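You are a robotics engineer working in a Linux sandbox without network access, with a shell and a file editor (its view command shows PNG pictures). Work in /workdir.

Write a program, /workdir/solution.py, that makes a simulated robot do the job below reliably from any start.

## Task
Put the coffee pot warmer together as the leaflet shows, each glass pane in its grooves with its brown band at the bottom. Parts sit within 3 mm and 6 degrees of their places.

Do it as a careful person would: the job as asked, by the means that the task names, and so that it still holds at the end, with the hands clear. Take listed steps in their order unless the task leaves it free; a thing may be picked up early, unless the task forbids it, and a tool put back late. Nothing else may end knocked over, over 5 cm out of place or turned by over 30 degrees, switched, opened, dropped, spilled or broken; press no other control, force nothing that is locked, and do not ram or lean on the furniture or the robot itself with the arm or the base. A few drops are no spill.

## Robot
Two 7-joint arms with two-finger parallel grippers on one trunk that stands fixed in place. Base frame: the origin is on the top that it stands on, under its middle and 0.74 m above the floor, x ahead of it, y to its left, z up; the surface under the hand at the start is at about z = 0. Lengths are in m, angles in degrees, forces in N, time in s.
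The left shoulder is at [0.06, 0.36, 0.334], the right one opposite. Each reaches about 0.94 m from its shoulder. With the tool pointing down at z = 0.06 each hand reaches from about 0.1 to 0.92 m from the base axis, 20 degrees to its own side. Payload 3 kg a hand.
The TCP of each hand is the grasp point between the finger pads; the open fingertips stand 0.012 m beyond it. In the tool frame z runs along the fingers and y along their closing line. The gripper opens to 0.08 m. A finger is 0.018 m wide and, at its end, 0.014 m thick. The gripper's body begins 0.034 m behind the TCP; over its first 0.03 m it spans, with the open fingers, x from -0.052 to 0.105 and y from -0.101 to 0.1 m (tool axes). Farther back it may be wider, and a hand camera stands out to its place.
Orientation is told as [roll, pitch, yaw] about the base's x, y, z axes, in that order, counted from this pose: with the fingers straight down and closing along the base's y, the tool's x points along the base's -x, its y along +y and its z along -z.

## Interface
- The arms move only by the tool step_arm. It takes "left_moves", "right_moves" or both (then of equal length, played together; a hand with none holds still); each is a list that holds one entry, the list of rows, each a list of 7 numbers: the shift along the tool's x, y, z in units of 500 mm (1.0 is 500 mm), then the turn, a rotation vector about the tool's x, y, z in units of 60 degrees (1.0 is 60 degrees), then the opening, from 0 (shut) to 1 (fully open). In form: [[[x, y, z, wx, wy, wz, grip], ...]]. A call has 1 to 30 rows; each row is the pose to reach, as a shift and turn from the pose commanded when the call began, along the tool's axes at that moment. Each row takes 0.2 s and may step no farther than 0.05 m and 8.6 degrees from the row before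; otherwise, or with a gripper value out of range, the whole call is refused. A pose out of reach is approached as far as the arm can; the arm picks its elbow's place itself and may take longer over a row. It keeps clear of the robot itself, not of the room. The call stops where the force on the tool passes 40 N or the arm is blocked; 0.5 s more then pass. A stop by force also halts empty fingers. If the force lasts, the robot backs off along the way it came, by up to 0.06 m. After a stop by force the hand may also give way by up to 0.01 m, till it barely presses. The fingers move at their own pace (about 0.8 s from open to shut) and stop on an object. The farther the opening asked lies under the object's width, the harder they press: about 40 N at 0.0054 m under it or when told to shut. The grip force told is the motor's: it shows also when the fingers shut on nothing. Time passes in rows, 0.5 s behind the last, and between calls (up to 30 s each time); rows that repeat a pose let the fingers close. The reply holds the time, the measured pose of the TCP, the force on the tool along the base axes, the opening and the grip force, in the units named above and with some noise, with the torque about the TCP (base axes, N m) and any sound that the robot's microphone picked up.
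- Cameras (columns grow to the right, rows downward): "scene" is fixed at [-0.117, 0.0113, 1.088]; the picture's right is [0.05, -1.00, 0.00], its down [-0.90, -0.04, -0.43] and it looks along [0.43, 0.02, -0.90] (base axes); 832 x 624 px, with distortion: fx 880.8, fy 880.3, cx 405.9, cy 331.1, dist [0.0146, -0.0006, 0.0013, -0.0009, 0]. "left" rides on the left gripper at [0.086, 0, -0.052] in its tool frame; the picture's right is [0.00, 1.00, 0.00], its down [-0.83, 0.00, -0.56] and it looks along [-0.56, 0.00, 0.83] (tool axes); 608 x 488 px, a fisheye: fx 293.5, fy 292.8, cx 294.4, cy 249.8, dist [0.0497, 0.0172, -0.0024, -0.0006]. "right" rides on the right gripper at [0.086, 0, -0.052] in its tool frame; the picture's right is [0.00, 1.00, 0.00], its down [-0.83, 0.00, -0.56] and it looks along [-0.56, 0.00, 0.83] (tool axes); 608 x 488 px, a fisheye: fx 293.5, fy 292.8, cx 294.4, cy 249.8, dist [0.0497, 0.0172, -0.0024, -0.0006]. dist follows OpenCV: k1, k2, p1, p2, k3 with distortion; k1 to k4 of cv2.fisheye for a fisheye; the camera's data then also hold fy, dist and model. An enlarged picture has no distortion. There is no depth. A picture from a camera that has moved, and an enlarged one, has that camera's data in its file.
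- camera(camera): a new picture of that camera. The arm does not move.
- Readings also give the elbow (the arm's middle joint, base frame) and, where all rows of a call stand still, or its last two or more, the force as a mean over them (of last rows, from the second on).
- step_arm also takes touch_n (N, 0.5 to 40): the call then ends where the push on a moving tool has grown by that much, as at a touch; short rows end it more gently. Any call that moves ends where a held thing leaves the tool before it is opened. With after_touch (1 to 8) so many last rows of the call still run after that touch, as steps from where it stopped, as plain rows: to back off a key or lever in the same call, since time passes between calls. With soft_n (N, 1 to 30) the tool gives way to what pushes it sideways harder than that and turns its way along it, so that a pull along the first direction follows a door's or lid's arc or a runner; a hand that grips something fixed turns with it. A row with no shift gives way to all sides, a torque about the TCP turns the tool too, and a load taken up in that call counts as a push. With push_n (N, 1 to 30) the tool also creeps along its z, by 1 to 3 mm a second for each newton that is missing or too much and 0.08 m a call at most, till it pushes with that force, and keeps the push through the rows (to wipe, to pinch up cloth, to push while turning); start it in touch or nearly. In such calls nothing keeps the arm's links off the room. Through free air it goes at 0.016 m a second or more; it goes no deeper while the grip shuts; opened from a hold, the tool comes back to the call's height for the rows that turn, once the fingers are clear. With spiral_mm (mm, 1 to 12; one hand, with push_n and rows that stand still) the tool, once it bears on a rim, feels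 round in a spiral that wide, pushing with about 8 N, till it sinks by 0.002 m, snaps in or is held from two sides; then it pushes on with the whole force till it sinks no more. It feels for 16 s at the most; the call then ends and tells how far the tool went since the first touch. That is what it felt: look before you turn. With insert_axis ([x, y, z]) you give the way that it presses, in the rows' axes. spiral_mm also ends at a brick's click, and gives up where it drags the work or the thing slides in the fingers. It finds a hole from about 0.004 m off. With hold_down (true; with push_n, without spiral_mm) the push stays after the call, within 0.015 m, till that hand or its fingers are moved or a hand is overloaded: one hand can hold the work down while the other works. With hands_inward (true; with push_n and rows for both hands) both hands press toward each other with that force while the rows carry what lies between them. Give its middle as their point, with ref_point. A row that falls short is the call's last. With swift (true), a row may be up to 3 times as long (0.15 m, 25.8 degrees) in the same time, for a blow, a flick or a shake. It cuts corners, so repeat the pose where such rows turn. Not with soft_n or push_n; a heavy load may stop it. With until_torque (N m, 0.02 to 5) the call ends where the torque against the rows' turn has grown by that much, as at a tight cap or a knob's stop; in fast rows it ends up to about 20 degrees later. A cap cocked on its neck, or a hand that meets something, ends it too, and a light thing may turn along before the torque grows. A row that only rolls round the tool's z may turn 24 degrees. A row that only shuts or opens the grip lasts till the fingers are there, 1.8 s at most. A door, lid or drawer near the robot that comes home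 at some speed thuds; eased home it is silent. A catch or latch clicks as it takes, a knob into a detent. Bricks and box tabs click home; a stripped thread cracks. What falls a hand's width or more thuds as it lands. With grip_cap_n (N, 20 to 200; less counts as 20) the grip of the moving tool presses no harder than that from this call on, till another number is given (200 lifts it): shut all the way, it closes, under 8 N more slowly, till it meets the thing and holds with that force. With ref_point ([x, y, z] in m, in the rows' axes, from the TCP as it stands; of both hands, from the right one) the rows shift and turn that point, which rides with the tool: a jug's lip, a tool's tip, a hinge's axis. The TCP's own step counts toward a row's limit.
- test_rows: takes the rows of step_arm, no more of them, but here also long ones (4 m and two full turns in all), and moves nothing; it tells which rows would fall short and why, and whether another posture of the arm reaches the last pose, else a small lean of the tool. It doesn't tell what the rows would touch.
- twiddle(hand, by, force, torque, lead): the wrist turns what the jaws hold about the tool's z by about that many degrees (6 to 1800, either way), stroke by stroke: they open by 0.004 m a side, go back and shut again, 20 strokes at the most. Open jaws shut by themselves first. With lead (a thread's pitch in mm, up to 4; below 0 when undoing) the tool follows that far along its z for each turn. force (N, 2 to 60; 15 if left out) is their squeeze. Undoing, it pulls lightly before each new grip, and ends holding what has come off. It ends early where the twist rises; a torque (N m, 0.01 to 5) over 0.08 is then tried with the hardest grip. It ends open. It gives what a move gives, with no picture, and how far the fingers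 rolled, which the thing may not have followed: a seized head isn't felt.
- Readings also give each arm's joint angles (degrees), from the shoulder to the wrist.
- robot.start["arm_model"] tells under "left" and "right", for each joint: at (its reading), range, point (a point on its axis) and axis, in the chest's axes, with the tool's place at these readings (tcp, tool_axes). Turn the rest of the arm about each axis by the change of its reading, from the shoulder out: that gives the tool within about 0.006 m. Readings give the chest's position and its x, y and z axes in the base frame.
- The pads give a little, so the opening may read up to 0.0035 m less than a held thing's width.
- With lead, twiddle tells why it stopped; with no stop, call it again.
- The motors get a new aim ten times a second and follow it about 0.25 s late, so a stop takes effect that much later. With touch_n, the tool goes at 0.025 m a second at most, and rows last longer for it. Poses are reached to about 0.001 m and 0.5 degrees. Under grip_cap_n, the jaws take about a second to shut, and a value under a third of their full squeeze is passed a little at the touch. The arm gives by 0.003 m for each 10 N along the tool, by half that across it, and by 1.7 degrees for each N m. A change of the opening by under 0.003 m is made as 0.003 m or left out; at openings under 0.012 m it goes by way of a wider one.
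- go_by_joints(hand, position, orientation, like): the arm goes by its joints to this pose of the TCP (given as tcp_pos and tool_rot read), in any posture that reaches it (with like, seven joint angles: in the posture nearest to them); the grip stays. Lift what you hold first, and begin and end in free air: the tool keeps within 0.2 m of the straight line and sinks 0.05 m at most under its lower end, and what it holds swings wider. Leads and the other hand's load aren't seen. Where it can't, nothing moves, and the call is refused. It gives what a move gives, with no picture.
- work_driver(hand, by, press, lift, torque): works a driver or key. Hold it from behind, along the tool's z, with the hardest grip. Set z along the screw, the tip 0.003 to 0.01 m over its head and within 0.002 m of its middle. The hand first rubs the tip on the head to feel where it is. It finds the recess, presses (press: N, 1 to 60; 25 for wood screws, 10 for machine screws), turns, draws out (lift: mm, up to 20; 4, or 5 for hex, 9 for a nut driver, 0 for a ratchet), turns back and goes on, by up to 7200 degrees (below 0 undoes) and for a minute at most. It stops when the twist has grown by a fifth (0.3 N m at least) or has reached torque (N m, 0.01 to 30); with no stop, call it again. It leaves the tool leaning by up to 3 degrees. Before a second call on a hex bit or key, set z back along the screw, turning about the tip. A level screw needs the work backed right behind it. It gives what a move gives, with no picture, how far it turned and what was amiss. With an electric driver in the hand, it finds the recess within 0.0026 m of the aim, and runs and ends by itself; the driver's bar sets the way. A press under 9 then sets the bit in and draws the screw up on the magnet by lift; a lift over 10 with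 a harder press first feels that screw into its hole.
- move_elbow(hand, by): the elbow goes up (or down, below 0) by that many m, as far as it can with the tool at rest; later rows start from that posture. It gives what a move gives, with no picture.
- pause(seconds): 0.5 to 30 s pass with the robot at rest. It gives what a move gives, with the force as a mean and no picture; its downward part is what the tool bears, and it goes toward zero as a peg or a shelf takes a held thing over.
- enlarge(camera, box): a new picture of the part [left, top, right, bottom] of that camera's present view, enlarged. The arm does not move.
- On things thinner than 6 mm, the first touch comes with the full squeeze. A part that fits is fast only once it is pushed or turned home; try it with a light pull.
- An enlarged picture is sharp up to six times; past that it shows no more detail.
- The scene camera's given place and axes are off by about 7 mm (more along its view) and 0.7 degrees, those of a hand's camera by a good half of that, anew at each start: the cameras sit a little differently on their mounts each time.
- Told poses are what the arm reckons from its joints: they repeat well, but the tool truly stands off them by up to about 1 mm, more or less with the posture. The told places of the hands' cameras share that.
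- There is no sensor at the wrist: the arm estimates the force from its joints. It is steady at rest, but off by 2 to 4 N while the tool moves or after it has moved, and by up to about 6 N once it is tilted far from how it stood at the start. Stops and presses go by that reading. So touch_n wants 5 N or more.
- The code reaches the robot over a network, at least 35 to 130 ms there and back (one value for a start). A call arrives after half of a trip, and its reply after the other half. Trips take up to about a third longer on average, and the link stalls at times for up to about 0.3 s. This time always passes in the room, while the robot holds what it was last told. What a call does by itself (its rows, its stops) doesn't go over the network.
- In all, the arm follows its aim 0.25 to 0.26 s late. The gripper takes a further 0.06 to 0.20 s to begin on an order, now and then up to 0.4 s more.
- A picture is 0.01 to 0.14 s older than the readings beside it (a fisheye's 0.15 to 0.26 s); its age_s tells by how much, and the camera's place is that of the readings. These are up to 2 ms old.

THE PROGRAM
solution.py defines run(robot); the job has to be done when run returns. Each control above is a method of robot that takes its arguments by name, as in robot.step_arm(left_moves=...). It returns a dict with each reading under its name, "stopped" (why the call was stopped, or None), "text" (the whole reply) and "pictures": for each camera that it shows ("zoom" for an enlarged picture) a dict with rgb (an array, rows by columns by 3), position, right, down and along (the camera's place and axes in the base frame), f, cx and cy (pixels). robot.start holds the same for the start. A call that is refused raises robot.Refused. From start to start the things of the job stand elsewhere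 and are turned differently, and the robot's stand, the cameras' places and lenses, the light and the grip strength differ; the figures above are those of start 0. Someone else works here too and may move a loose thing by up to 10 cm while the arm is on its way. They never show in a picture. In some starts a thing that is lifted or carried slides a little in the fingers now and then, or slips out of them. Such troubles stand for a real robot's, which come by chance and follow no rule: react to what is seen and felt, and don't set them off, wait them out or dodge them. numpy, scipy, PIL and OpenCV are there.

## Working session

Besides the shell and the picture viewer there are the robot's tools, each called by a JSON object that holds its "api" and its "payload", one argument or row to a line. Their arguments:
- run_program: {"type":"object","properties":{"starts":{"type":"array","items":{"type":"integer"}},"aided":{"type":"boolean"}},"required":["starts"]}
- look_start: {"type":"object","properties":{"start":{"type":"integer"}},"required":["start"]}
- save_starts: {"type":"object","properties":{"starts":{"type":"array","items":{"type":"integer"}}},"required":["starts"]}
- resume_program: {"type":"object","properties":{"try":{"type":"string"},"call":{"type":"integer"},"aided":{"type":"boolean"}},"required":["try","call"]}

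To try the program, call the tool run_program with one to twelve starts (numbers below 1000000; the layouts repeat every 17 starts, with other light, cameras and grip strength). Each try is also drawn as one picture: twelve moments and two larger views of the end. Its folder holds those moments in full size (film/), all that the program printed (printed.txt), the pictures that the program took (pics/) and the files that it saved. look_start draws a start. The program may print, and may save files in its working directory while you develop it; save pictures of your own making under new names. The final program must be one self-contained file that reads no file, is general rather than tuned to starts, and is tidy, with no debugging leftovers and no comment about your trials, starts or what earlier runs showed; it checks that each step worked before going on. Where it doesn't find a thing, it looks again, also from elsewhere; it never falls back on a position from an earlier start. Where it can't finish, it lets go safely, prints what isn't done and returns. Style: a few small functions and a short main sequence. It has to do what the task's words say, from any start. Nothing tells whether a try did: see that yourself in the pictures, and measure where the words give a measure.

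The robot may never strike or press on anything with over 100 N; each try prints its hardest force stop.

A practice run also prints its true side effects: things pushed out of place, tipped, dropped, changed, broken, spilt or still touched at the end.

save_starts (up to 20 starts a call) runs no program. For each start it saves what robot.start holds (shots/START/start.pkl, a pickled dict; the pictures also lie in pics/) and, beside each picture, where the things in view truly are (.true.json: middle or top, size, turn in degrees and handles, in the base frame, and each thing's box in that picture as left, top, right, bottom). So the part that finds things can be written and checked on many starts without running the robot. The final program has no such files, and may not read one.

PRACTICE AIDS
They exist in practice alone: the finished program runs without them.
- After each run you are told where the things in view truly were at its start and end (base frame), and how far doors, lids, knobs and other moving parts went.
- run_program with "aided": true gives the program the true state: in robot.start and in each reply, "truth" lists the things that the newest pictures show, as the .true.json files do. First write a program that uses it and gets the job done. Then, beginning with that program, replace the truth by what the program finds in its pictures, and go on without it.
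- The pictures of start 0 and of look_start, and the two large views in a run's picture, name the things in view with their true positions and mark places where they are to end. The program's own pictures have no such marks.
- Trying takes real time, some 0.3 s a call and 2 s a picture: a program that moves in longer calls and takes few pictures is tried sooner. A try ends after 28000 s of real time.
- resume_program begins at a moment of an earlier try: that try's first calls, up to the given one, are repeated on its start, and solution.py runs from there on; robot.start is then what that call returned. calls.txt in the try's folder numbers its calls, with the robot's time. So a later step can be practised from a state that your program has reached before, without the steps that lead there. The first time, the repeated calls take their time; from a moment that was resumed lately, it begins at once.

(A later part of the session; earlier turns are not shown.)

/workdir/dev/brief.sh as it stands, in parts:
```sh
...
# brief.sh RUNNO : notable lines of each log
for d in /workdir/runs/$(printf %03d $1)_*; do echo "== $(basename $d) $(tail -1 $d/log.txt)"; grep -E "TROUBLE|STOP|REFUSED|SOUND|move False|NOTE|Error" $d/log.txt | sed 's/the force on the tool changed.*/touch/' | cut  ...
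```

```bash
cd /workdir; grep -n -A32 "TOOK tealight" runs/015_start41/log.txt | sed -n '45,80p' | cut -c1-170
```

```text
79-[281s c160]   v28 find_in_fingers tealight 0.68 d[ 0.16 -0.06 -0.15 -0.02 -0.    0.  ] err[-0.6  0.5  0.6] tilt0
80-[281s c160]   v28 settle base 0.71 d[ 0.12  0.13  0.17  0.03 -0.09 -0.01] err[-0.7  0.6 -4.8] tilt0
81-[287s c164]   v29 find_in_fingers tealight 0.78 d[ 0.05 -0.03 -0.33 -0.04  0.    0.  ] err[-1.3  0.4  1.1] tilt0
82-[287s c164]   v29 settle base 0.68 d[-0.08  0.03 -0.06 -0.02  0.09 -0.  ] err[-0.8  0.6 -4.8] tilt0
83-[289s c165]     move True z37.6 off[ 0.25 -0.06  0.16] goal F[0.7, -0.7, 0.7] w37.4
84-[290s c166]     move True z33.6 off[ 0.35 -0.26  1.16] goal F[1.8, 0.3, 5.6] w37.4
85-[291s c167]     move True z32.1 off[ 0.25 -0.26  2.66] goal F[2.6, -0.7, 7.9] w37.4
86-[292s c168]     move False z34.7 off[0. 0. 0.] goal[ 0.25 -0.26  5.56] F[1.3, 1.7, 19.6] w37.4 q[  1.9  23.2  34.9 151.6 -56.2  15.6  -0.8]
87-[292s c169]     move False z35.3 off[0. 0. 0.] goal[-0.25  0.14 -5.84] F[1.7, 0.0, 0.4] w37.4 q[  1.2  23.   35.8 151.7 -54.9  16.3  -1.9]
88-[292s c169] NOTE retry tealight
89-[297s c172]   v30 find_in_fingers tealight 0.67 d[-0.08  0.57 -0.23  0.04  0.    0.  ] err[-1.   0.2  1.2] tilt0
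90-[297s c172]   v30 settle base 0.71 d[ 0.2  -0.27 -0.06  0.02 -0.09  0.  ] err[-0.5  0.7 -4.9] tilt0
91-[304s c176]   v31 find_in_fingers tealight 0.78 d[ 0.15 -0.32 -0.02 -0.05  0.    0.  ] err[-1.2  0.2  0.5] tilt0
92-[304s c176]   v31 settle base 0.66 d[-0.12  0.37 -0.   -0.04  0.07  0.  ] err[-0.9  0.7 -4.9] tilt0
93-[305s c177]     move True z37.8 off[ 0.12 -0.07 -0.6 ] goal F[0.9, -0.5, 1.1] w37.4
--
176:[525s c309] TOOK tealight ('left', np.float64(6.6), np.float64(0.0), array([ 0. ,  0. , 14.2,  0. , -0. ,  0. ]))
177-[525s c309] NOTE retry tealight
178-[531s c312]   v53 find_in_fingers tealight 0.67 d[-0.91 -0.7   1.04  0.11 -0.   -0.  ] err[-0.4  0.2  0.8] tilt0
179-[531s c312]   v53 settle base 0.72 d[ 0.92  1.49  0.41 -0.03 -0.04 -0.31] err[-0.5  0.5 -4.6] tilt0
180-[538s c316]   v54 find_in_fingers tealight 0.77 d[-0.36  0.07 -0.4  -0.03  0.    0.  ] err[-0.7  0.9  0.7] tilt0
181-[538s c316]   v54 settle base 0.67 d[ 0.07  0.12 -0.21 -0.02  0.07  0.05] err[-0.6  0.6 -4.8] tilt0
182-[539s c317]     move True z37.2 off[-0.5  -0.13  0.05] goal F[0.5, -0.2, 0.6] w37.1
183-[540s c318]     move True z33.2 off[-0.2   0.17  1.35] goal F[-0.3, 2.6, 8.4] w37.1
184-[541s c319] NOTE retry tealight
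185-[545s c322]   v55 find_in_fingers tealight 0.66 d[-0.03 -0.06 -0.35 -0.    0.    0.  ] err[-1.3  0.4  0.5] tilt0
186-[545s c322]   v55 settle base 0.71 d[-0.11  0.01 -0.22  0.03 -0.06 -0.02] err[-0.6  0.4 -5. ] tilt0
187-[552s c326]   v56 find_in_fingers tealight 0.76 d[ 0.07 -0.01 -0.22 -0.    0.   -0.  ] err[-1.5 -0.2  0.8] tilt0
188-[552s c326]   v56 settle base 0.68 d[-0.01  0.26  0.07 -0.01  0.08 -0.02] err[-0.8  0.5 -5. ] tilt0
189-[553s c327]     move True z37.5 off[-0.69  0.31  0.14] goal F[0.1, -0.2, 3.2] w37.1
190-[554s c328]     move True z33.5 off[0.21 0.01 1.34] goal F[2.5, -0.2, 3.7] w37.1
191-[555s c329] NOTE retry tealight
192-[559s c332]   v57 find_in_fingers tealight 0.64 d[ 0.25  0.02  0.43  0.03  0.   -0.  ] err[-1.1 -0.1  1. ] tilt0
193-[559s c332]   v57 settle base 0.72 d[-0.07 -0.06  0.12  0.03 -0.09  0.01] err[-0.8  0.4 -4.8] tilt0
194-[566s c336]   v58 find_in_fingers tealight 0.77 d[-0.03  0.2  -0.34 -0.03  0.    0.  ] err[-1.   0.4  0.5] tilt1
195-[566s c336]   v58 settle base 0.67 d[ 0.03 -0.13  0.07 -0.05  0.08  0.01] err[-0.7  0.4 -4.8] tilt0
```

```bash
cd /workdir; for d in runs/015_*; do echo "== $(basename $d) $(tail -1 $d/log.txt)"; grep -E "TROUBLE|STOP|REFUSED|SOUND|move False|NOTE|Error|TOOK" $d/log.txt | sed 's/the force on the tool changed.*/touch/; s/np.float64//g; s/array//; s/  */ /g' | grep -v -E "retry tealight|TOOK tealight|tealight does not|STOP step_arm stopped in row . \((left|right) hand\): touch|move False z3[3-9]" | uniq -c -f2 | cut -c5-170 > tmp/b_$(basename $d).txt; grep -v TOOK tmp/b_$(basename $d).txt | head -22; done
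```

```text
== 015_start35 [890s c554] real 1566s cpu 154s
  1 [177s c90] NOTE aside chimney True
  1 [354s c206] move False z135.1 off[0. 0. 0.] goal[-0.32 0.24 -4.99] F[0.3, 0.1, -0.1] w37.1 q[ 2.3 11.6 52.3 143.6 -18.1 30.4 -20. ]
  1 [354s c206] TROUBLE the hand was stopped while it carried the tealight
  1 [520s c297] NOTE hold tealight v49 [-0.11 -5.02 0. ] err[ 0.4 -1.3 0.3] tilt0
== 015_start36 [838s c490] real 1497s cpu 215s
  1 [154s c79] STOP step_arm stopped in row 3 (right hand): the held thing left the tool; the commanded pose is now the measured one | []
  1 [154s c79] move False z99.7 off[ 0.23 -0.2 -0.2 ] goal[-16.69 280.67 -43.8 ] F[1.1, 0.1, 0.3] w0.0 q[ 27.4 49.1 47.5 100.3 -44.7 51.6 4.5]
  1 [154s c79] TROUBLE the cup slipped out of the fingers
  1 [243s c120] NOTE retry cup
  1 [460s c270] move False z255.3 off[0. 0. 0.] goal[ 1.01 35.51 -44.7 ] F[0.1, 0.3, 0.3] w51.2 q[ 53. -10.1 34.7 140.4 7.7 47.7 82. ]
  1 [536s c303] TROUBLE the tealight is no longer where it was
  1 [538s c304] move False z241.9 off[0. 0. 0.] goal[ 1.56 43.94 -58.1 ] F[-0.5, -1.7, -0.9] w51.0 q[ 44.7 -7.4 43.3 139.2 7.1 46.4 82.8]
== 015_start38 [1304s c798] real 2125s cpu 238s
  1 [148s c77] NOTE moved short brass grate bar [ 203. -380. 9.] [3. 4. 0.] tilt 0 yaw 143.0
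  1 [157s c82] NOTE hold short bar v15 [-1.44 2.05 -0. ] err[ 1.2 -0.5 0.4] tilt0
  1 [171s c91] NOTE aside short bar True
  1 [683s c421] move False z134.6 off[0. 0. 0.] goal[ 0.05 0.41 -5.33] F[-0.6, -0.8, -1.4] w36.8 q[ 22.4 23.4 39.5 126.3 -24. 37.5 -10.8]
  1 [683s c421] TROUBLE the hand was stopped while it carried the tealight
== 015_start40 [1295s c880] real 2061s cpu 166s
  1 [485s c287] NOTE hold tealight v52 [-1.34 -2.52 -0. ] err[-0.2 0.3 -0.3] tilt0
  1 [489s c290] NOTE hold tealight v53 [-0.08 -3.65 0. ] err[-0.4 2. -1.5] tilt0
  1 [627s c389] NOTE hold long pane 2 v69 [-0.35 -6.75 -0. ] err[-0.6 -0. -0.2] tilt0
  1 [627s c389] NOTE retry long pane 2
  1 [632s c392] NOTE hold long pane 2 v70 [ -0.36 -13.64 -0. ] err[-0.6 -0.6 0.3] tilt0
  1 [840s c549] move False z112.8 off[ 0.2 0.45 -0.03] goal[0.2 0.45 4.65] F[1.2, 0.1, 0.6] w4.4 q[ 38.5 14.5 21.2 138.9 -10.4 28.1 68. ]
  1 [841s c550] NOTE retry short bar
  1 [854s c561] move False z113.3 off[0. 0. 0.] goal[1.03 1.26 7.81] F[-0.2, -4.8, 20.9] w4.4 q[ 39.2 14.2 20.7 139.3 -11.6 27.2 69.3]
  1 [855s c562] move False z121.1 off[0. 0. 0.] goal[-1.07 -1.24 -8.39] F[0.9, 0.4, -2.2] w4.4 q[ 38.1 12.9 22. 139.4 -8.9 29.3 67.1]
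  1 [855s c562] NOTE retry short bar
  1 [867s c573] move False z113.5 off[0. 0. 0.] goal[0.83 0.75 8.51] F[-0.4, -5.3, 20.6] w4.4 q[ 39.1 14.2 20.8 139.2 -11.7 27.5 70. ]
  1 [868s c574] move False z120.3 off[0. 0. 0.] goal[-0.87 -0.95 -8.69] F[0.8, 0.6, -1.5] w4.4 q[ 38.3 13.2 21.7 139. -9.8 29.7 68. ]
  1 [868s c574] NOTE retry short bar
  1 [879s c584] move False z113.2 off[0.65 0.65 0.01] goal[0.65 0.65 4.31] F[1.0, 0.3, -1.3] w4.4 q[ 38.7 14.4 21.2 138.8 -11.1 28.2 68.9]
  1 [880s c585] NOTE retry short bar
  1 [891s c595] move False z113.6 off[ 0.69 0.28 -0.04] goal[0.69 0.28 5.04] F[2.9, 0.4, -0.6] w4.4 q[ 38.6 14.2 21.2 139.1 -11. 28.1 68.8]
  1 [892s c596] NOTE retry short bar
  1 [904s c606] move False z112.7 off[0.41 0.25 0.08] goal[0.41 0.25 4.37] F[0.8, 0.0, 2.7] w4.4 q[ 38.6 14.4 21.1 139. -11. 28.1 68.7]
  1 [904s c607] NOTE retry short bar
  1 [916s c617] move False z113.5 off[0.71 0.35 0.09] goal[0.71 0.35 4.38] F[0.6, -0.6, 1.5] w4.4 q[ 39. 14.2 20.9 139.1 -11.7 27.9 69.6]
  1 [916s c618] NOTE retry short bar
  1 [928s c628] move False z113.4 off[ 0.95 0.31 -0.01] goal[0.95 0.31 4.09] F[1.8, 0.7, -0.7] w4.4 q[ 39.4 14.4 20.6 138.8 -12.3 28.3 70.5]
== 015_start41 [1260s c770] real 1990s cpu 168s
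  1 [170s c90] NOTE aside tealight True
== 015_start42 [1313s c744] real 2055s cpu 219s
  1 [165s c85] NOTE aside long bar True
== 015_start43 [1111s c686] real 1938s cpu 242s
  1 [132s c72] NOTE moved short brass grate bar [ 225. -279. 9.] [-1. 8. 0.] tilt 0 yaw 1.0
  1 [152s c85] NOTE aside short bar True
  1 [171s c91] NOTE moved leaflet [541. -35. 133.] [2. 4. 0.] tilt 0 yaw -92.0
  1 [571s c338] NOTE hold tealight v60 [ 0.04 -6.95 -0. ] err[ 0.7 0.1 -0.5] tilt0
  1 [575s c341] NOTE hold tealight v61 [ 0.53 -7.46 0. ] err[-0.3 -0.5 -1.4] tilt0
  1 [613s c362] NOTE moved leaflet [543. -31. 133.] [5. 6. 0.] tilt 0 yaw -91.0
  1 [720s c440] NOTE hold long pane 2 v77 [ 1.2 -2.71 0.01] err[ 0.1 0.3 -2.1] tilt1
  1 [720s c440] NOTE retry long pane 2
  1 [729s c447] NOTE hold long pane 2 v79 [ 0.51 -2.86 0. ] err[-0.5 -0.4 -1.9] tilt1
  1 [729s c447] NOTE retry long pane 2
  1 [737s c454] NOTE hold long pane 2 v81 [ 1.38 -3.09 0.01] err[-0.3 -0.1 -2. ] tilt1
  1 [737s c454] NOTE retry long pane 2
  1 [746s c461] NOTE hold long pane 2 v83 [ 0.95 -4.12 0.01] err[ 0. 0.3 -2.2] tilt1
  1 [746s c461] NOTE retry long pane 2
  1 [754s c468] NOTE hold long pane 2 v85 [ 1.32 -3.66 0.01] err[ 0.1 -0.1 -2.8] tilt0
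  1 [754s c468] NOTE retry long pane 2
  1 [763s c475] NOTE hold long pane 2 v87 [ 1.47 -5.58 0. ] err[ 0.3 0.3 -1.9] tilt1
  1 [763s c475] NOTE retry long pane 2
  1 [771s c482] NOTE hold long pane 2 v89 [-3.94 -2.24 3. ] err[-0.4 3.2 0.9] tilt1
  1 [771s c482] NOTE retry long pane 2
  1 [779s c489] NOTE hold long pane 2 v91 [-1.72 -2.92 2. ] err[-0.1 2.2 -0.7] tilt1
  1 [779s c489] NOTE retry long pane 2
== 015_start44 [936s c576] real 1585s cpu 183s
  1 [167s c90] NOTE aside tealight True
  1 [179s c95] NOTE moved brass candle cup [226. 128. 6.] [-25. 77. 0.] tilt 0 yaw -69.0
  1 [180s c97] TROUBLE the cup is no longer where it was
  1 [438s c262] NOTE hold tealight v47 [-0.03 -4.82 -0. ] err[-1. 0.3 -0.3] tilt1
  1 [442s c265] NOTE hold tealight v48 [-0.27 -4.63 -0. ] err[-0.7 0.3 0.1] tilt1
  1 [574s c363] STOP step_arm stopped in row 17 (left hand): touch
  1 [574s c363] move False z83.4 off[ 0.55 -0.25 -0.03] goal[ 0.55 -0.25 3.37] F[-1.2, 1.4, 0.1] w3.5 q[-58.6 -23.3 127.2 145. 44.2 27.4 -59.8]
  1 [576s c364] NOTE retry long pane 2
  1 [580s c367] NOTE hold long pane 2 v65 [ 0.1 -6.57 0. ] err[ 0.1 -1.2 -0.7] tilt0
  1 [809s c512] TROUBLE the short bar is no longer where it was
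  1 [903s c552] NOTE moved short brass grate bar [ 158. -229. 9.] [-4. -3. 0.] tilt 0 yaw 109.0
== 015_start46 [1209s c727] real 2001s cpu 206s
  1 [588s c348] move False z135.0 off[0. 0. 0.] goal[ 0.65 1.23 -5.19] F[-1.3, 0.7, -0.1] w37.2 q[ -1.7 12.3 55.6 143.9 -19.1 30.5 -20.1]
  1 [588s c348] TROUBLE the hand was stopped while it carried the tealight
== 015_start47 [1052s c653] real 1772s cpu 217s
  1 [474s c286] move False z120.6 off[0. 0. 0.] goal[ 0.47 0.23 -5.12] F[-0.1, -0.9, 1.6] w37.1 q[ 29.8 40.6 40.7 104.3 -33.7 48.5 -3.2]
  1 [474s c286] TROUBLE the hand was stopped while it carried the tealight
  1 [750s c459] NOTE hold tealight v80 [ 3.78 -2.41 -1. ] err[ 3.4 -0.4 -2.3] tilt1
== 015_start48 [603s c303] real 1127s cpu 188s
  1 [176s c91] NOTE aside tealight True
  1 [197s c103] NOTE moved leaflet [ 538. -206. 133.] [8. 3. 0.] tilt 0 yaw -87.0
  1 [252s c137] NOTE hold tealight v24 [-0.52 -2.87 0. ] err[ 0. -0.1 0.6] tilt0
  1 [258s c141] NOTE hold tealight v25 [ 0.21 -3.01 0. ] err[-0.4 -0.2 0. ] tilt0
  1 [263s c144] NOTE hold tealight v26 [ 0.27 -2.62 0. ] err[-0.6 0. 0.1] tilt0
  1 [339s c192] TROUBLE the chimney is not seen in its place
  3 [431s c230] TROUBLE the chimney is no longer where it was
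== 015_start49 [1190s c729] real 1932s cpu 190s
  1 [583s c359] move False z134.8 off[0. 0. 0.] goal[ 0.23 -0.97 -5.26] F[0.6, -0.7, -1.0] w36.9 q[ 39.1 11.9 19.3 137.7 -7. 31.2 -25.8]
  1 [583s c359] TROUBLE the hand was stopped while it carried the tealight
  1 [592s c363] NOTE hold tealight v61 [ 2.56 -2.29 -0. ] err[-0.3 -3.8 -2.5] tilt0
```

```bash
cd /workdir; ls; wc -l src/*.py; cat src/1_geometry.py
```

```text
__pycache__
dev
pics
runs
shots
solution.py
src
start0
tmp
  246 src/1_geometry.py
  216 src/2_vision.py
  171 src/3_arm.py
  111 src/4_plan.py
  352 src/5_job.py
 1096 total
"""Puts the coffee pot warmer together with the two arms and their hand cameras.

Lengths are in mm and angles in degrees. A pose is a 4x4 matrix; a part's own frame has its
origin in the middle of its foot, x along its length and z up.
"""
from contextlib import suppress
from dataclasses import dataclass, field, replace
from itertools import islice, product

import cv2
import numpy as np
from numpy.linalg import inv, norm
from scipy.ndimage import maximum_filter1d
from scipy.optimize import least_squares
from scipy.spatial.transform import Rotation


class Trouble(Exception):
    """A step that did not work."""


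# ------------------------------------------------------------------ geometry

def pose(x=0, y=0, z=0, rx=0, ry=0, rz=0):
    """A shift and a rotation vector as a pose; arrays give a stack of poses."""
    values = np.stack(np.broadcast_arrays(x, y, z, rx, ry, rz), -1).astype(float)
    rows = values.reshape(-1, 6)
    T = np.tile(np.eye(4), (len(rows), 1, 1))
    T[:, :3, :3] = Rotation.from_rotvec(rows[:, 3:], degrees=True).as_matrix()
    T[:, :3, 3] = rows[:, :3]
    return T.reshape(values.shape[:-1] + (4, 4))


def twist(T):
    """The shift and rotation vector of a pose."""
    return np.concatenate([T[..., :3, 3], Rotation.from_matrix(T[..., :3, :3]).as_rotvec(degrees=True)], -1)


def raised(T, height):
    return pose(z=height) @ T


def placed(T, points):
    return points @ T[..., :3, :3].swapaxes(-1, -2) + T[..., None, :3, 3]


def grid(*axes):
    return np.stack(np.meshgrid(*axes, indexing='ij'), -1).reshape(-1, len(axes))


def box(x, y, z):
    """A box as its low and high corner; a single number is a half width."""
    return np.sort(np.array([(-s, s) if np.isscalar(s) else s for s in (x, y, z)], float).T, 0)


def line(a, b, step=3):
    """Samples of an edge: each is a point and the edge's direction there."""
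    a, b = np.array(a, float), np.array(b, float)
    n = int(np.ceil(norm(b - a) / step))
    return np.c_[a + np.outer(np.arange(n) + .5, b - a) / n, np.tile((b - a) / norm(b - a), (n, 1))]


def loop(corners, step=3):
    return np.vstack([line(a, b, step) for a, b in zip(corners, np.roll(corners, -1, 0))])


def rectangle(x, y, z, step=3):
    return loop([(x, y, z), (-x, y, z), (-x, -y, z), (x, -y, z)], step)


def ring(r, z, x=0, y=0, n=60):
    a = np.arange(n) * 2 * np.pi / n
    return np.c_[x + r * np.cos(a), y + r * np.sin(a), np.full(n, z), -np.sin(a), np.cos(a), 0 * a]


def fourfold(edges=(), boxes=()):
    """Edges and boxes with their mirror images in x and y."""
    signs = np.array(list(product((1, -1), (1, -1), (1,))))
    return ([e * np.tile(s, 2) for e in edges for s in signs],
            [np.sort(b * s, 0) for b in boxes for s in signs])


@dataclass(eq=False)
class Thing:
    """A thing's edges, its solid boxes and upright tubes, spots that have its colour,
    spots beyond it that have not, and its pose."""
    name: str
    edges: list = ()
    boxes: list = ()
    tubes: list = ()
    colour: str = 'any'
    spots: list = ((0, 0, 0),)
    beyond: list = ()
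    at: np.ndarray = field(default_factory=pose)

    def __post_init__(self):
        self.edges = np.vstack([np.zeros((0, 6)), *self.edges])
        self.spots = np.array(self.spots, float)

    def put(self, at):
        return replace(self, edges=[self.edges], at=at)

    def points(self):
        return placed(self.at, self.edges[:, :3])

    def hulls(self):
        return [*self.boxes, *[box(r1, r1, (z0, z1)) for _, r1, z0, z1 in self.tubes]]

    def lift_over(self, points, margin):
        """How far each set of points has to rise to pass over the thing."""
        x, y, z = np.moveaxis(placed(inv(self.at), points), -1, 0)
        hulls = np.array(self.hulls()) + [[-margin], [margin]]
        return np.max([((x > low[0]) & (x < high[0]) & (y > low[1]) & (y < high[1])) * (high[2] - z)
                       for low, high in hulls], (0, -1))

    def distance(self, points):
        """How far the points are from the thing: zero inside it, and only roughly beyond 20 mm."""
        corners = np.vstack(self.hulls())
        p = placed(inv(self.at), points.reshape(-1, 3))
        distance = norm(p - np.clip(p, corners.min(0), corners.max(0)), axis=1)
        p = p[distance < 20]
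        r, z = np.hypot(p[:, 0], p[:, 1]), p[:, 2]
        gaps = [norm(p - np.clip(p, low, high), axis=1) for low, high in self.boxes]
        gaps += [np.hypot(r - np.clip(r, r0, r1), z - np.clip(z, z0, z1)) for r0, r1, z0, z1 in self.tubes]
        distance[distance < 20] = np.min(gaps, 0)
        return distance.reshape(points.shape[:-1])

    def hides(self, points, eye, skin=.2):
        """Which of the points the thing hides from the eye."""
        hidden = np.zeros(len(points), bool)
        p = placed(inv(self.at), points)
        ray = placed(inv(self.at), eye[None]) - p + 1e-7
        for low, high in self.boxes:
            a, b = (low + skin - p) / ray, (high - skin - p) / ray
            hidden |= np.minimum(np.maximum(a, b).min(1), 1) > np.maximum(np.minimum(a, b).max(1), 0)
        for r0, r1, z0, z1 in self.tubes:
            t0, t1 = np.sort(np.clip([(z0 + skin - p[:, 2]) / ray[:, 2], (z1 - skin - p[:, 2]) / ray[:, 2]], 0, 1), 0)
            nearest = np.clip(-(p * ray)[:, :2].sum(1) / (ray[:, :2] ** 2).sum(1), t0, t1)
            r = [norm((p + t[:, None] * ray)[:, :2], axis=1) for t in (nearest, t0, t1)]
            hidden |= (t1 > t0) & (r[0] < r1 - skin) & (np.maximum(r[1], r[2]) > r0 + skin)
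        return hidden


def clearance(points, things):
    """The least distance between the things and each set of points."""
    return np.min([np.full(points.shape[:-2], np.inf), *[thing.distance(points).min(-1) for thing in things]], 0)


# ------------------------------------------------------------------ the things of the job

def make_base():
    post = np.array([(73, 53), (57, 53), (57, 47.6), (61.5, 47.6), (61.5, 42.4), (57, 42.4), (57, 37),
                     (62.4, 37), (62.4, 41.5), (67.6, 41.5), (67.6, 37), (73, 37)])
    edges, boxes = fourfold(
        [loop(np.c_[post, np.full(12, 84)], 2), loop(np.c_[post, np.full(12, 14)], 4),
         *[line((*post[k], 14), (*post[k], 84), 6) for k in (0, 1, 2, 5, 6, 7, 10, 11)],
         line((0, 61, 14), (78, 61, 14)), line((81, 0, 14), (81, 58, 14)),
         line((0, 61, 0), (78, 61, 0), 6), line((81, 0, 0), (81, 58, 0), 6)],
        [box((57, 73), (47.6, 53), (0, 84)), box((67.6, 73), (37, 53), (0, 84)), box((61.5, 73), (41.5, 53), (0, 84)),
         box((57, 62.4), (37, 42.4), (0, 84)), box((63.7, 70.3), (43.7, 50.3), (84, 93.2))])
    return Thing('base', edges + [ring(23.9, 14)], boxes + [box(81, 61, (0, 14))],
                 colour='brown', spots=[(35, 0, 14), (-35, 0, 14), (0, 40, 14), (0, -40, 14)])


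def make_frame():
    inner = np.array([(0, 48), (3, 48), (3, 36), (56, 36), (56, 3), (68, 3), (68, 0)])
    edges, boxes = fourfold(
        [*[line((*a, 16), (*b, 16), 2) for a, b in zip(inner, inner[1:])], ring(4.1, 16, 67, 47, 16),
         line((0, 55, 16), (73, 55, 16)), line((75, 0, 16), (75, 53, 16)),
         line((0, 55, 0), (73, 55, 0), 5), line((75, 0, 0), (75, 53, 0), 5),
         line((0, 36, 0), (56, 36, 0), 5), line((56, 0, 0), (56, 36, 0), 5)],
        [box((-1, 75), (36, 55), (0, 16)), box((56, 75), (-1, 55), (0, 16))])
    return Thing('frame', edges, boxes, colour='brown',
                 spots=[(30, 45, 16), (-30, -45, 16), (65, -20, 16), (-65, 20, 16)])


def make_plate(name, outline, half, colour):
    """An upright pane or bar from its outline in x and z and half its thickness."""
    x, z = np.max(outline, 0)
    edges = [loop([(a, y, b) for a, b in outline], 2) for y in (half, -half)]
    edges += [line((a, -1.2, b), (a, 1.2, b), .3) for a, b in outline]
    return Thing(name, edges, [box(x, half, (0, z))], colour=colour,
                 spots=[(k * x, 0, z) for k in (.2, -.2, .8, -.8, .5, -.5)], beyond=[(x + 9, 0, z), (-x - 9, 0, z)])


def make_pane(name, x, colour):
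    return make_plate(name, [(x, 0), (x, 68), (-x, 68), (-x, 0)], 2, colour)


def make_bar(name, x, notched, plain):
    notch = notched + np.sign(plain - notched) * 9.6
    side = [(3.1, notch), (3.1, notched), (x, notched), (x, plain)]
    return make_plate(name, side + [(-a, b) for a, b in side[::-1]], 2.5, 'brass')


def make_leaflet():
    edges = [line((-210, -96, 1), (210, -96, 1), 8), *[line((x, -96, 1), (x, 0, 134), 8) for x in (-210, 210)]]
    steps = [box(210, (y, 96), (0, (y + 96) * 1.38)) for y in range(-93, 96, 9)]
    return Thing('leaflet', edges, steps, colour='white', spots=[(x, -94, 4) for x in (0, -100, 100, -195, 195)])


def make_things():
    slots = [line((x, -35, 14), (x, 35, 14)) for x in (-23, -17, 17, 23)]
    round_spots = lambda r, z: [(r, 0, z), (-r, 0, z), (0, r, z), (0, -r, z)]
    things = [
        make_base(), make_frame(), make_leaflet(),
        Thing('bar stand', [rectangle(38, 35, 14), *slots],
              [box(x, 35, (0, 14)) for x in ((-38, -23), 17, (23, 38))],
              colour='beech', spots=[(0, 0, 14), (31, 20, 14), (-31, -20, 14)]),
        *[make_pane(f'long pane {k}', 61, 'orange') for k in (1, 2)],
        *[make_pane(f'short pane {k}', 41, 'green') for k in (1, 2)],
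        Thing('cup', [ring(23, 12), ring(21, 12), ring(19.9, 10.75), ring(22.8, 0)],
              tubes=[(21, 22.8, 0, 12), (19.9, 22.8, 0, 10.75), (-1, 22.8, 0, 4)],
              colour='brass', spots=round_spots(18, 9)),
        Thing('tealight', [ring(19, 16), ring(19, 0, n=30)], tubes=[(-1, 19, 0, 16)],
              colour='white', spots=round_spots(11, 16)),
        make_bar('long bar', 67.5, 18, 0), make_bar('short bar', 47.5, 0, 18),
        Thing('chimney', [ring(25.9, 46), ring(24.4, 46), *[ring(26.4, z) for z in (1, 5, 41, 45)]],
              tubes=[(23.5, 26.3, 0, 46)], spots=[(0, 0, 46)])]
    return {thing.name: thing for thing in things}


def make_pane_stand(panes):
    """The stand under the four panes."""
    at = panes[0].at.copy()
    at[:3, 3] = np.mean([pane.at[:3, 3] for pane in panes], 0) * (1, 1, 0)
    return Thing('pane stand', boxes=[box(32, 76, (0, 20))], at=at)


def make_robot(margin=0):
    """The pole and the two arms' columns."""
    column = [(-1, 88 + margin, 0, 60), (-1, 75 + 1.8 * margin, 0, 145), (-1, 65 + margin / 2, 0, 250), (-1, 98, 250, 420)]
    return [Thing('pole', boxes=[box((-200, 75), 30, (70, 140))], tubes=[(-1, 52, 0, 330)]),
            *[Thing('column', tubes=column, at=pose(60, y)) for y in (360, -360)]]


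def hand_boxes(opening):
    """The hand in the tool frame: six boxes for the fingers, then the body, the camera and the wrist."""
    y = opening / 2
    fingers = [box(9, s * np.array(span), z) for s in (1, -1)
               for span, z in (((y, y + 14), (-8, 12)), ((y + 1, y + 21), (-18, -8)), ((y + 2, y + 27), (-34, -18)))]
    body = [box(22, 102, (-110, -34)), box(31, 102, (-110, -55)), box((72, 108), 15, (-88, -53)), box((30, 80), 8, (-100, -66)),
            box((-53, 0), 18, (-86, -47)), box(46, 46, (-290, -110))]
    return fingers + body
```

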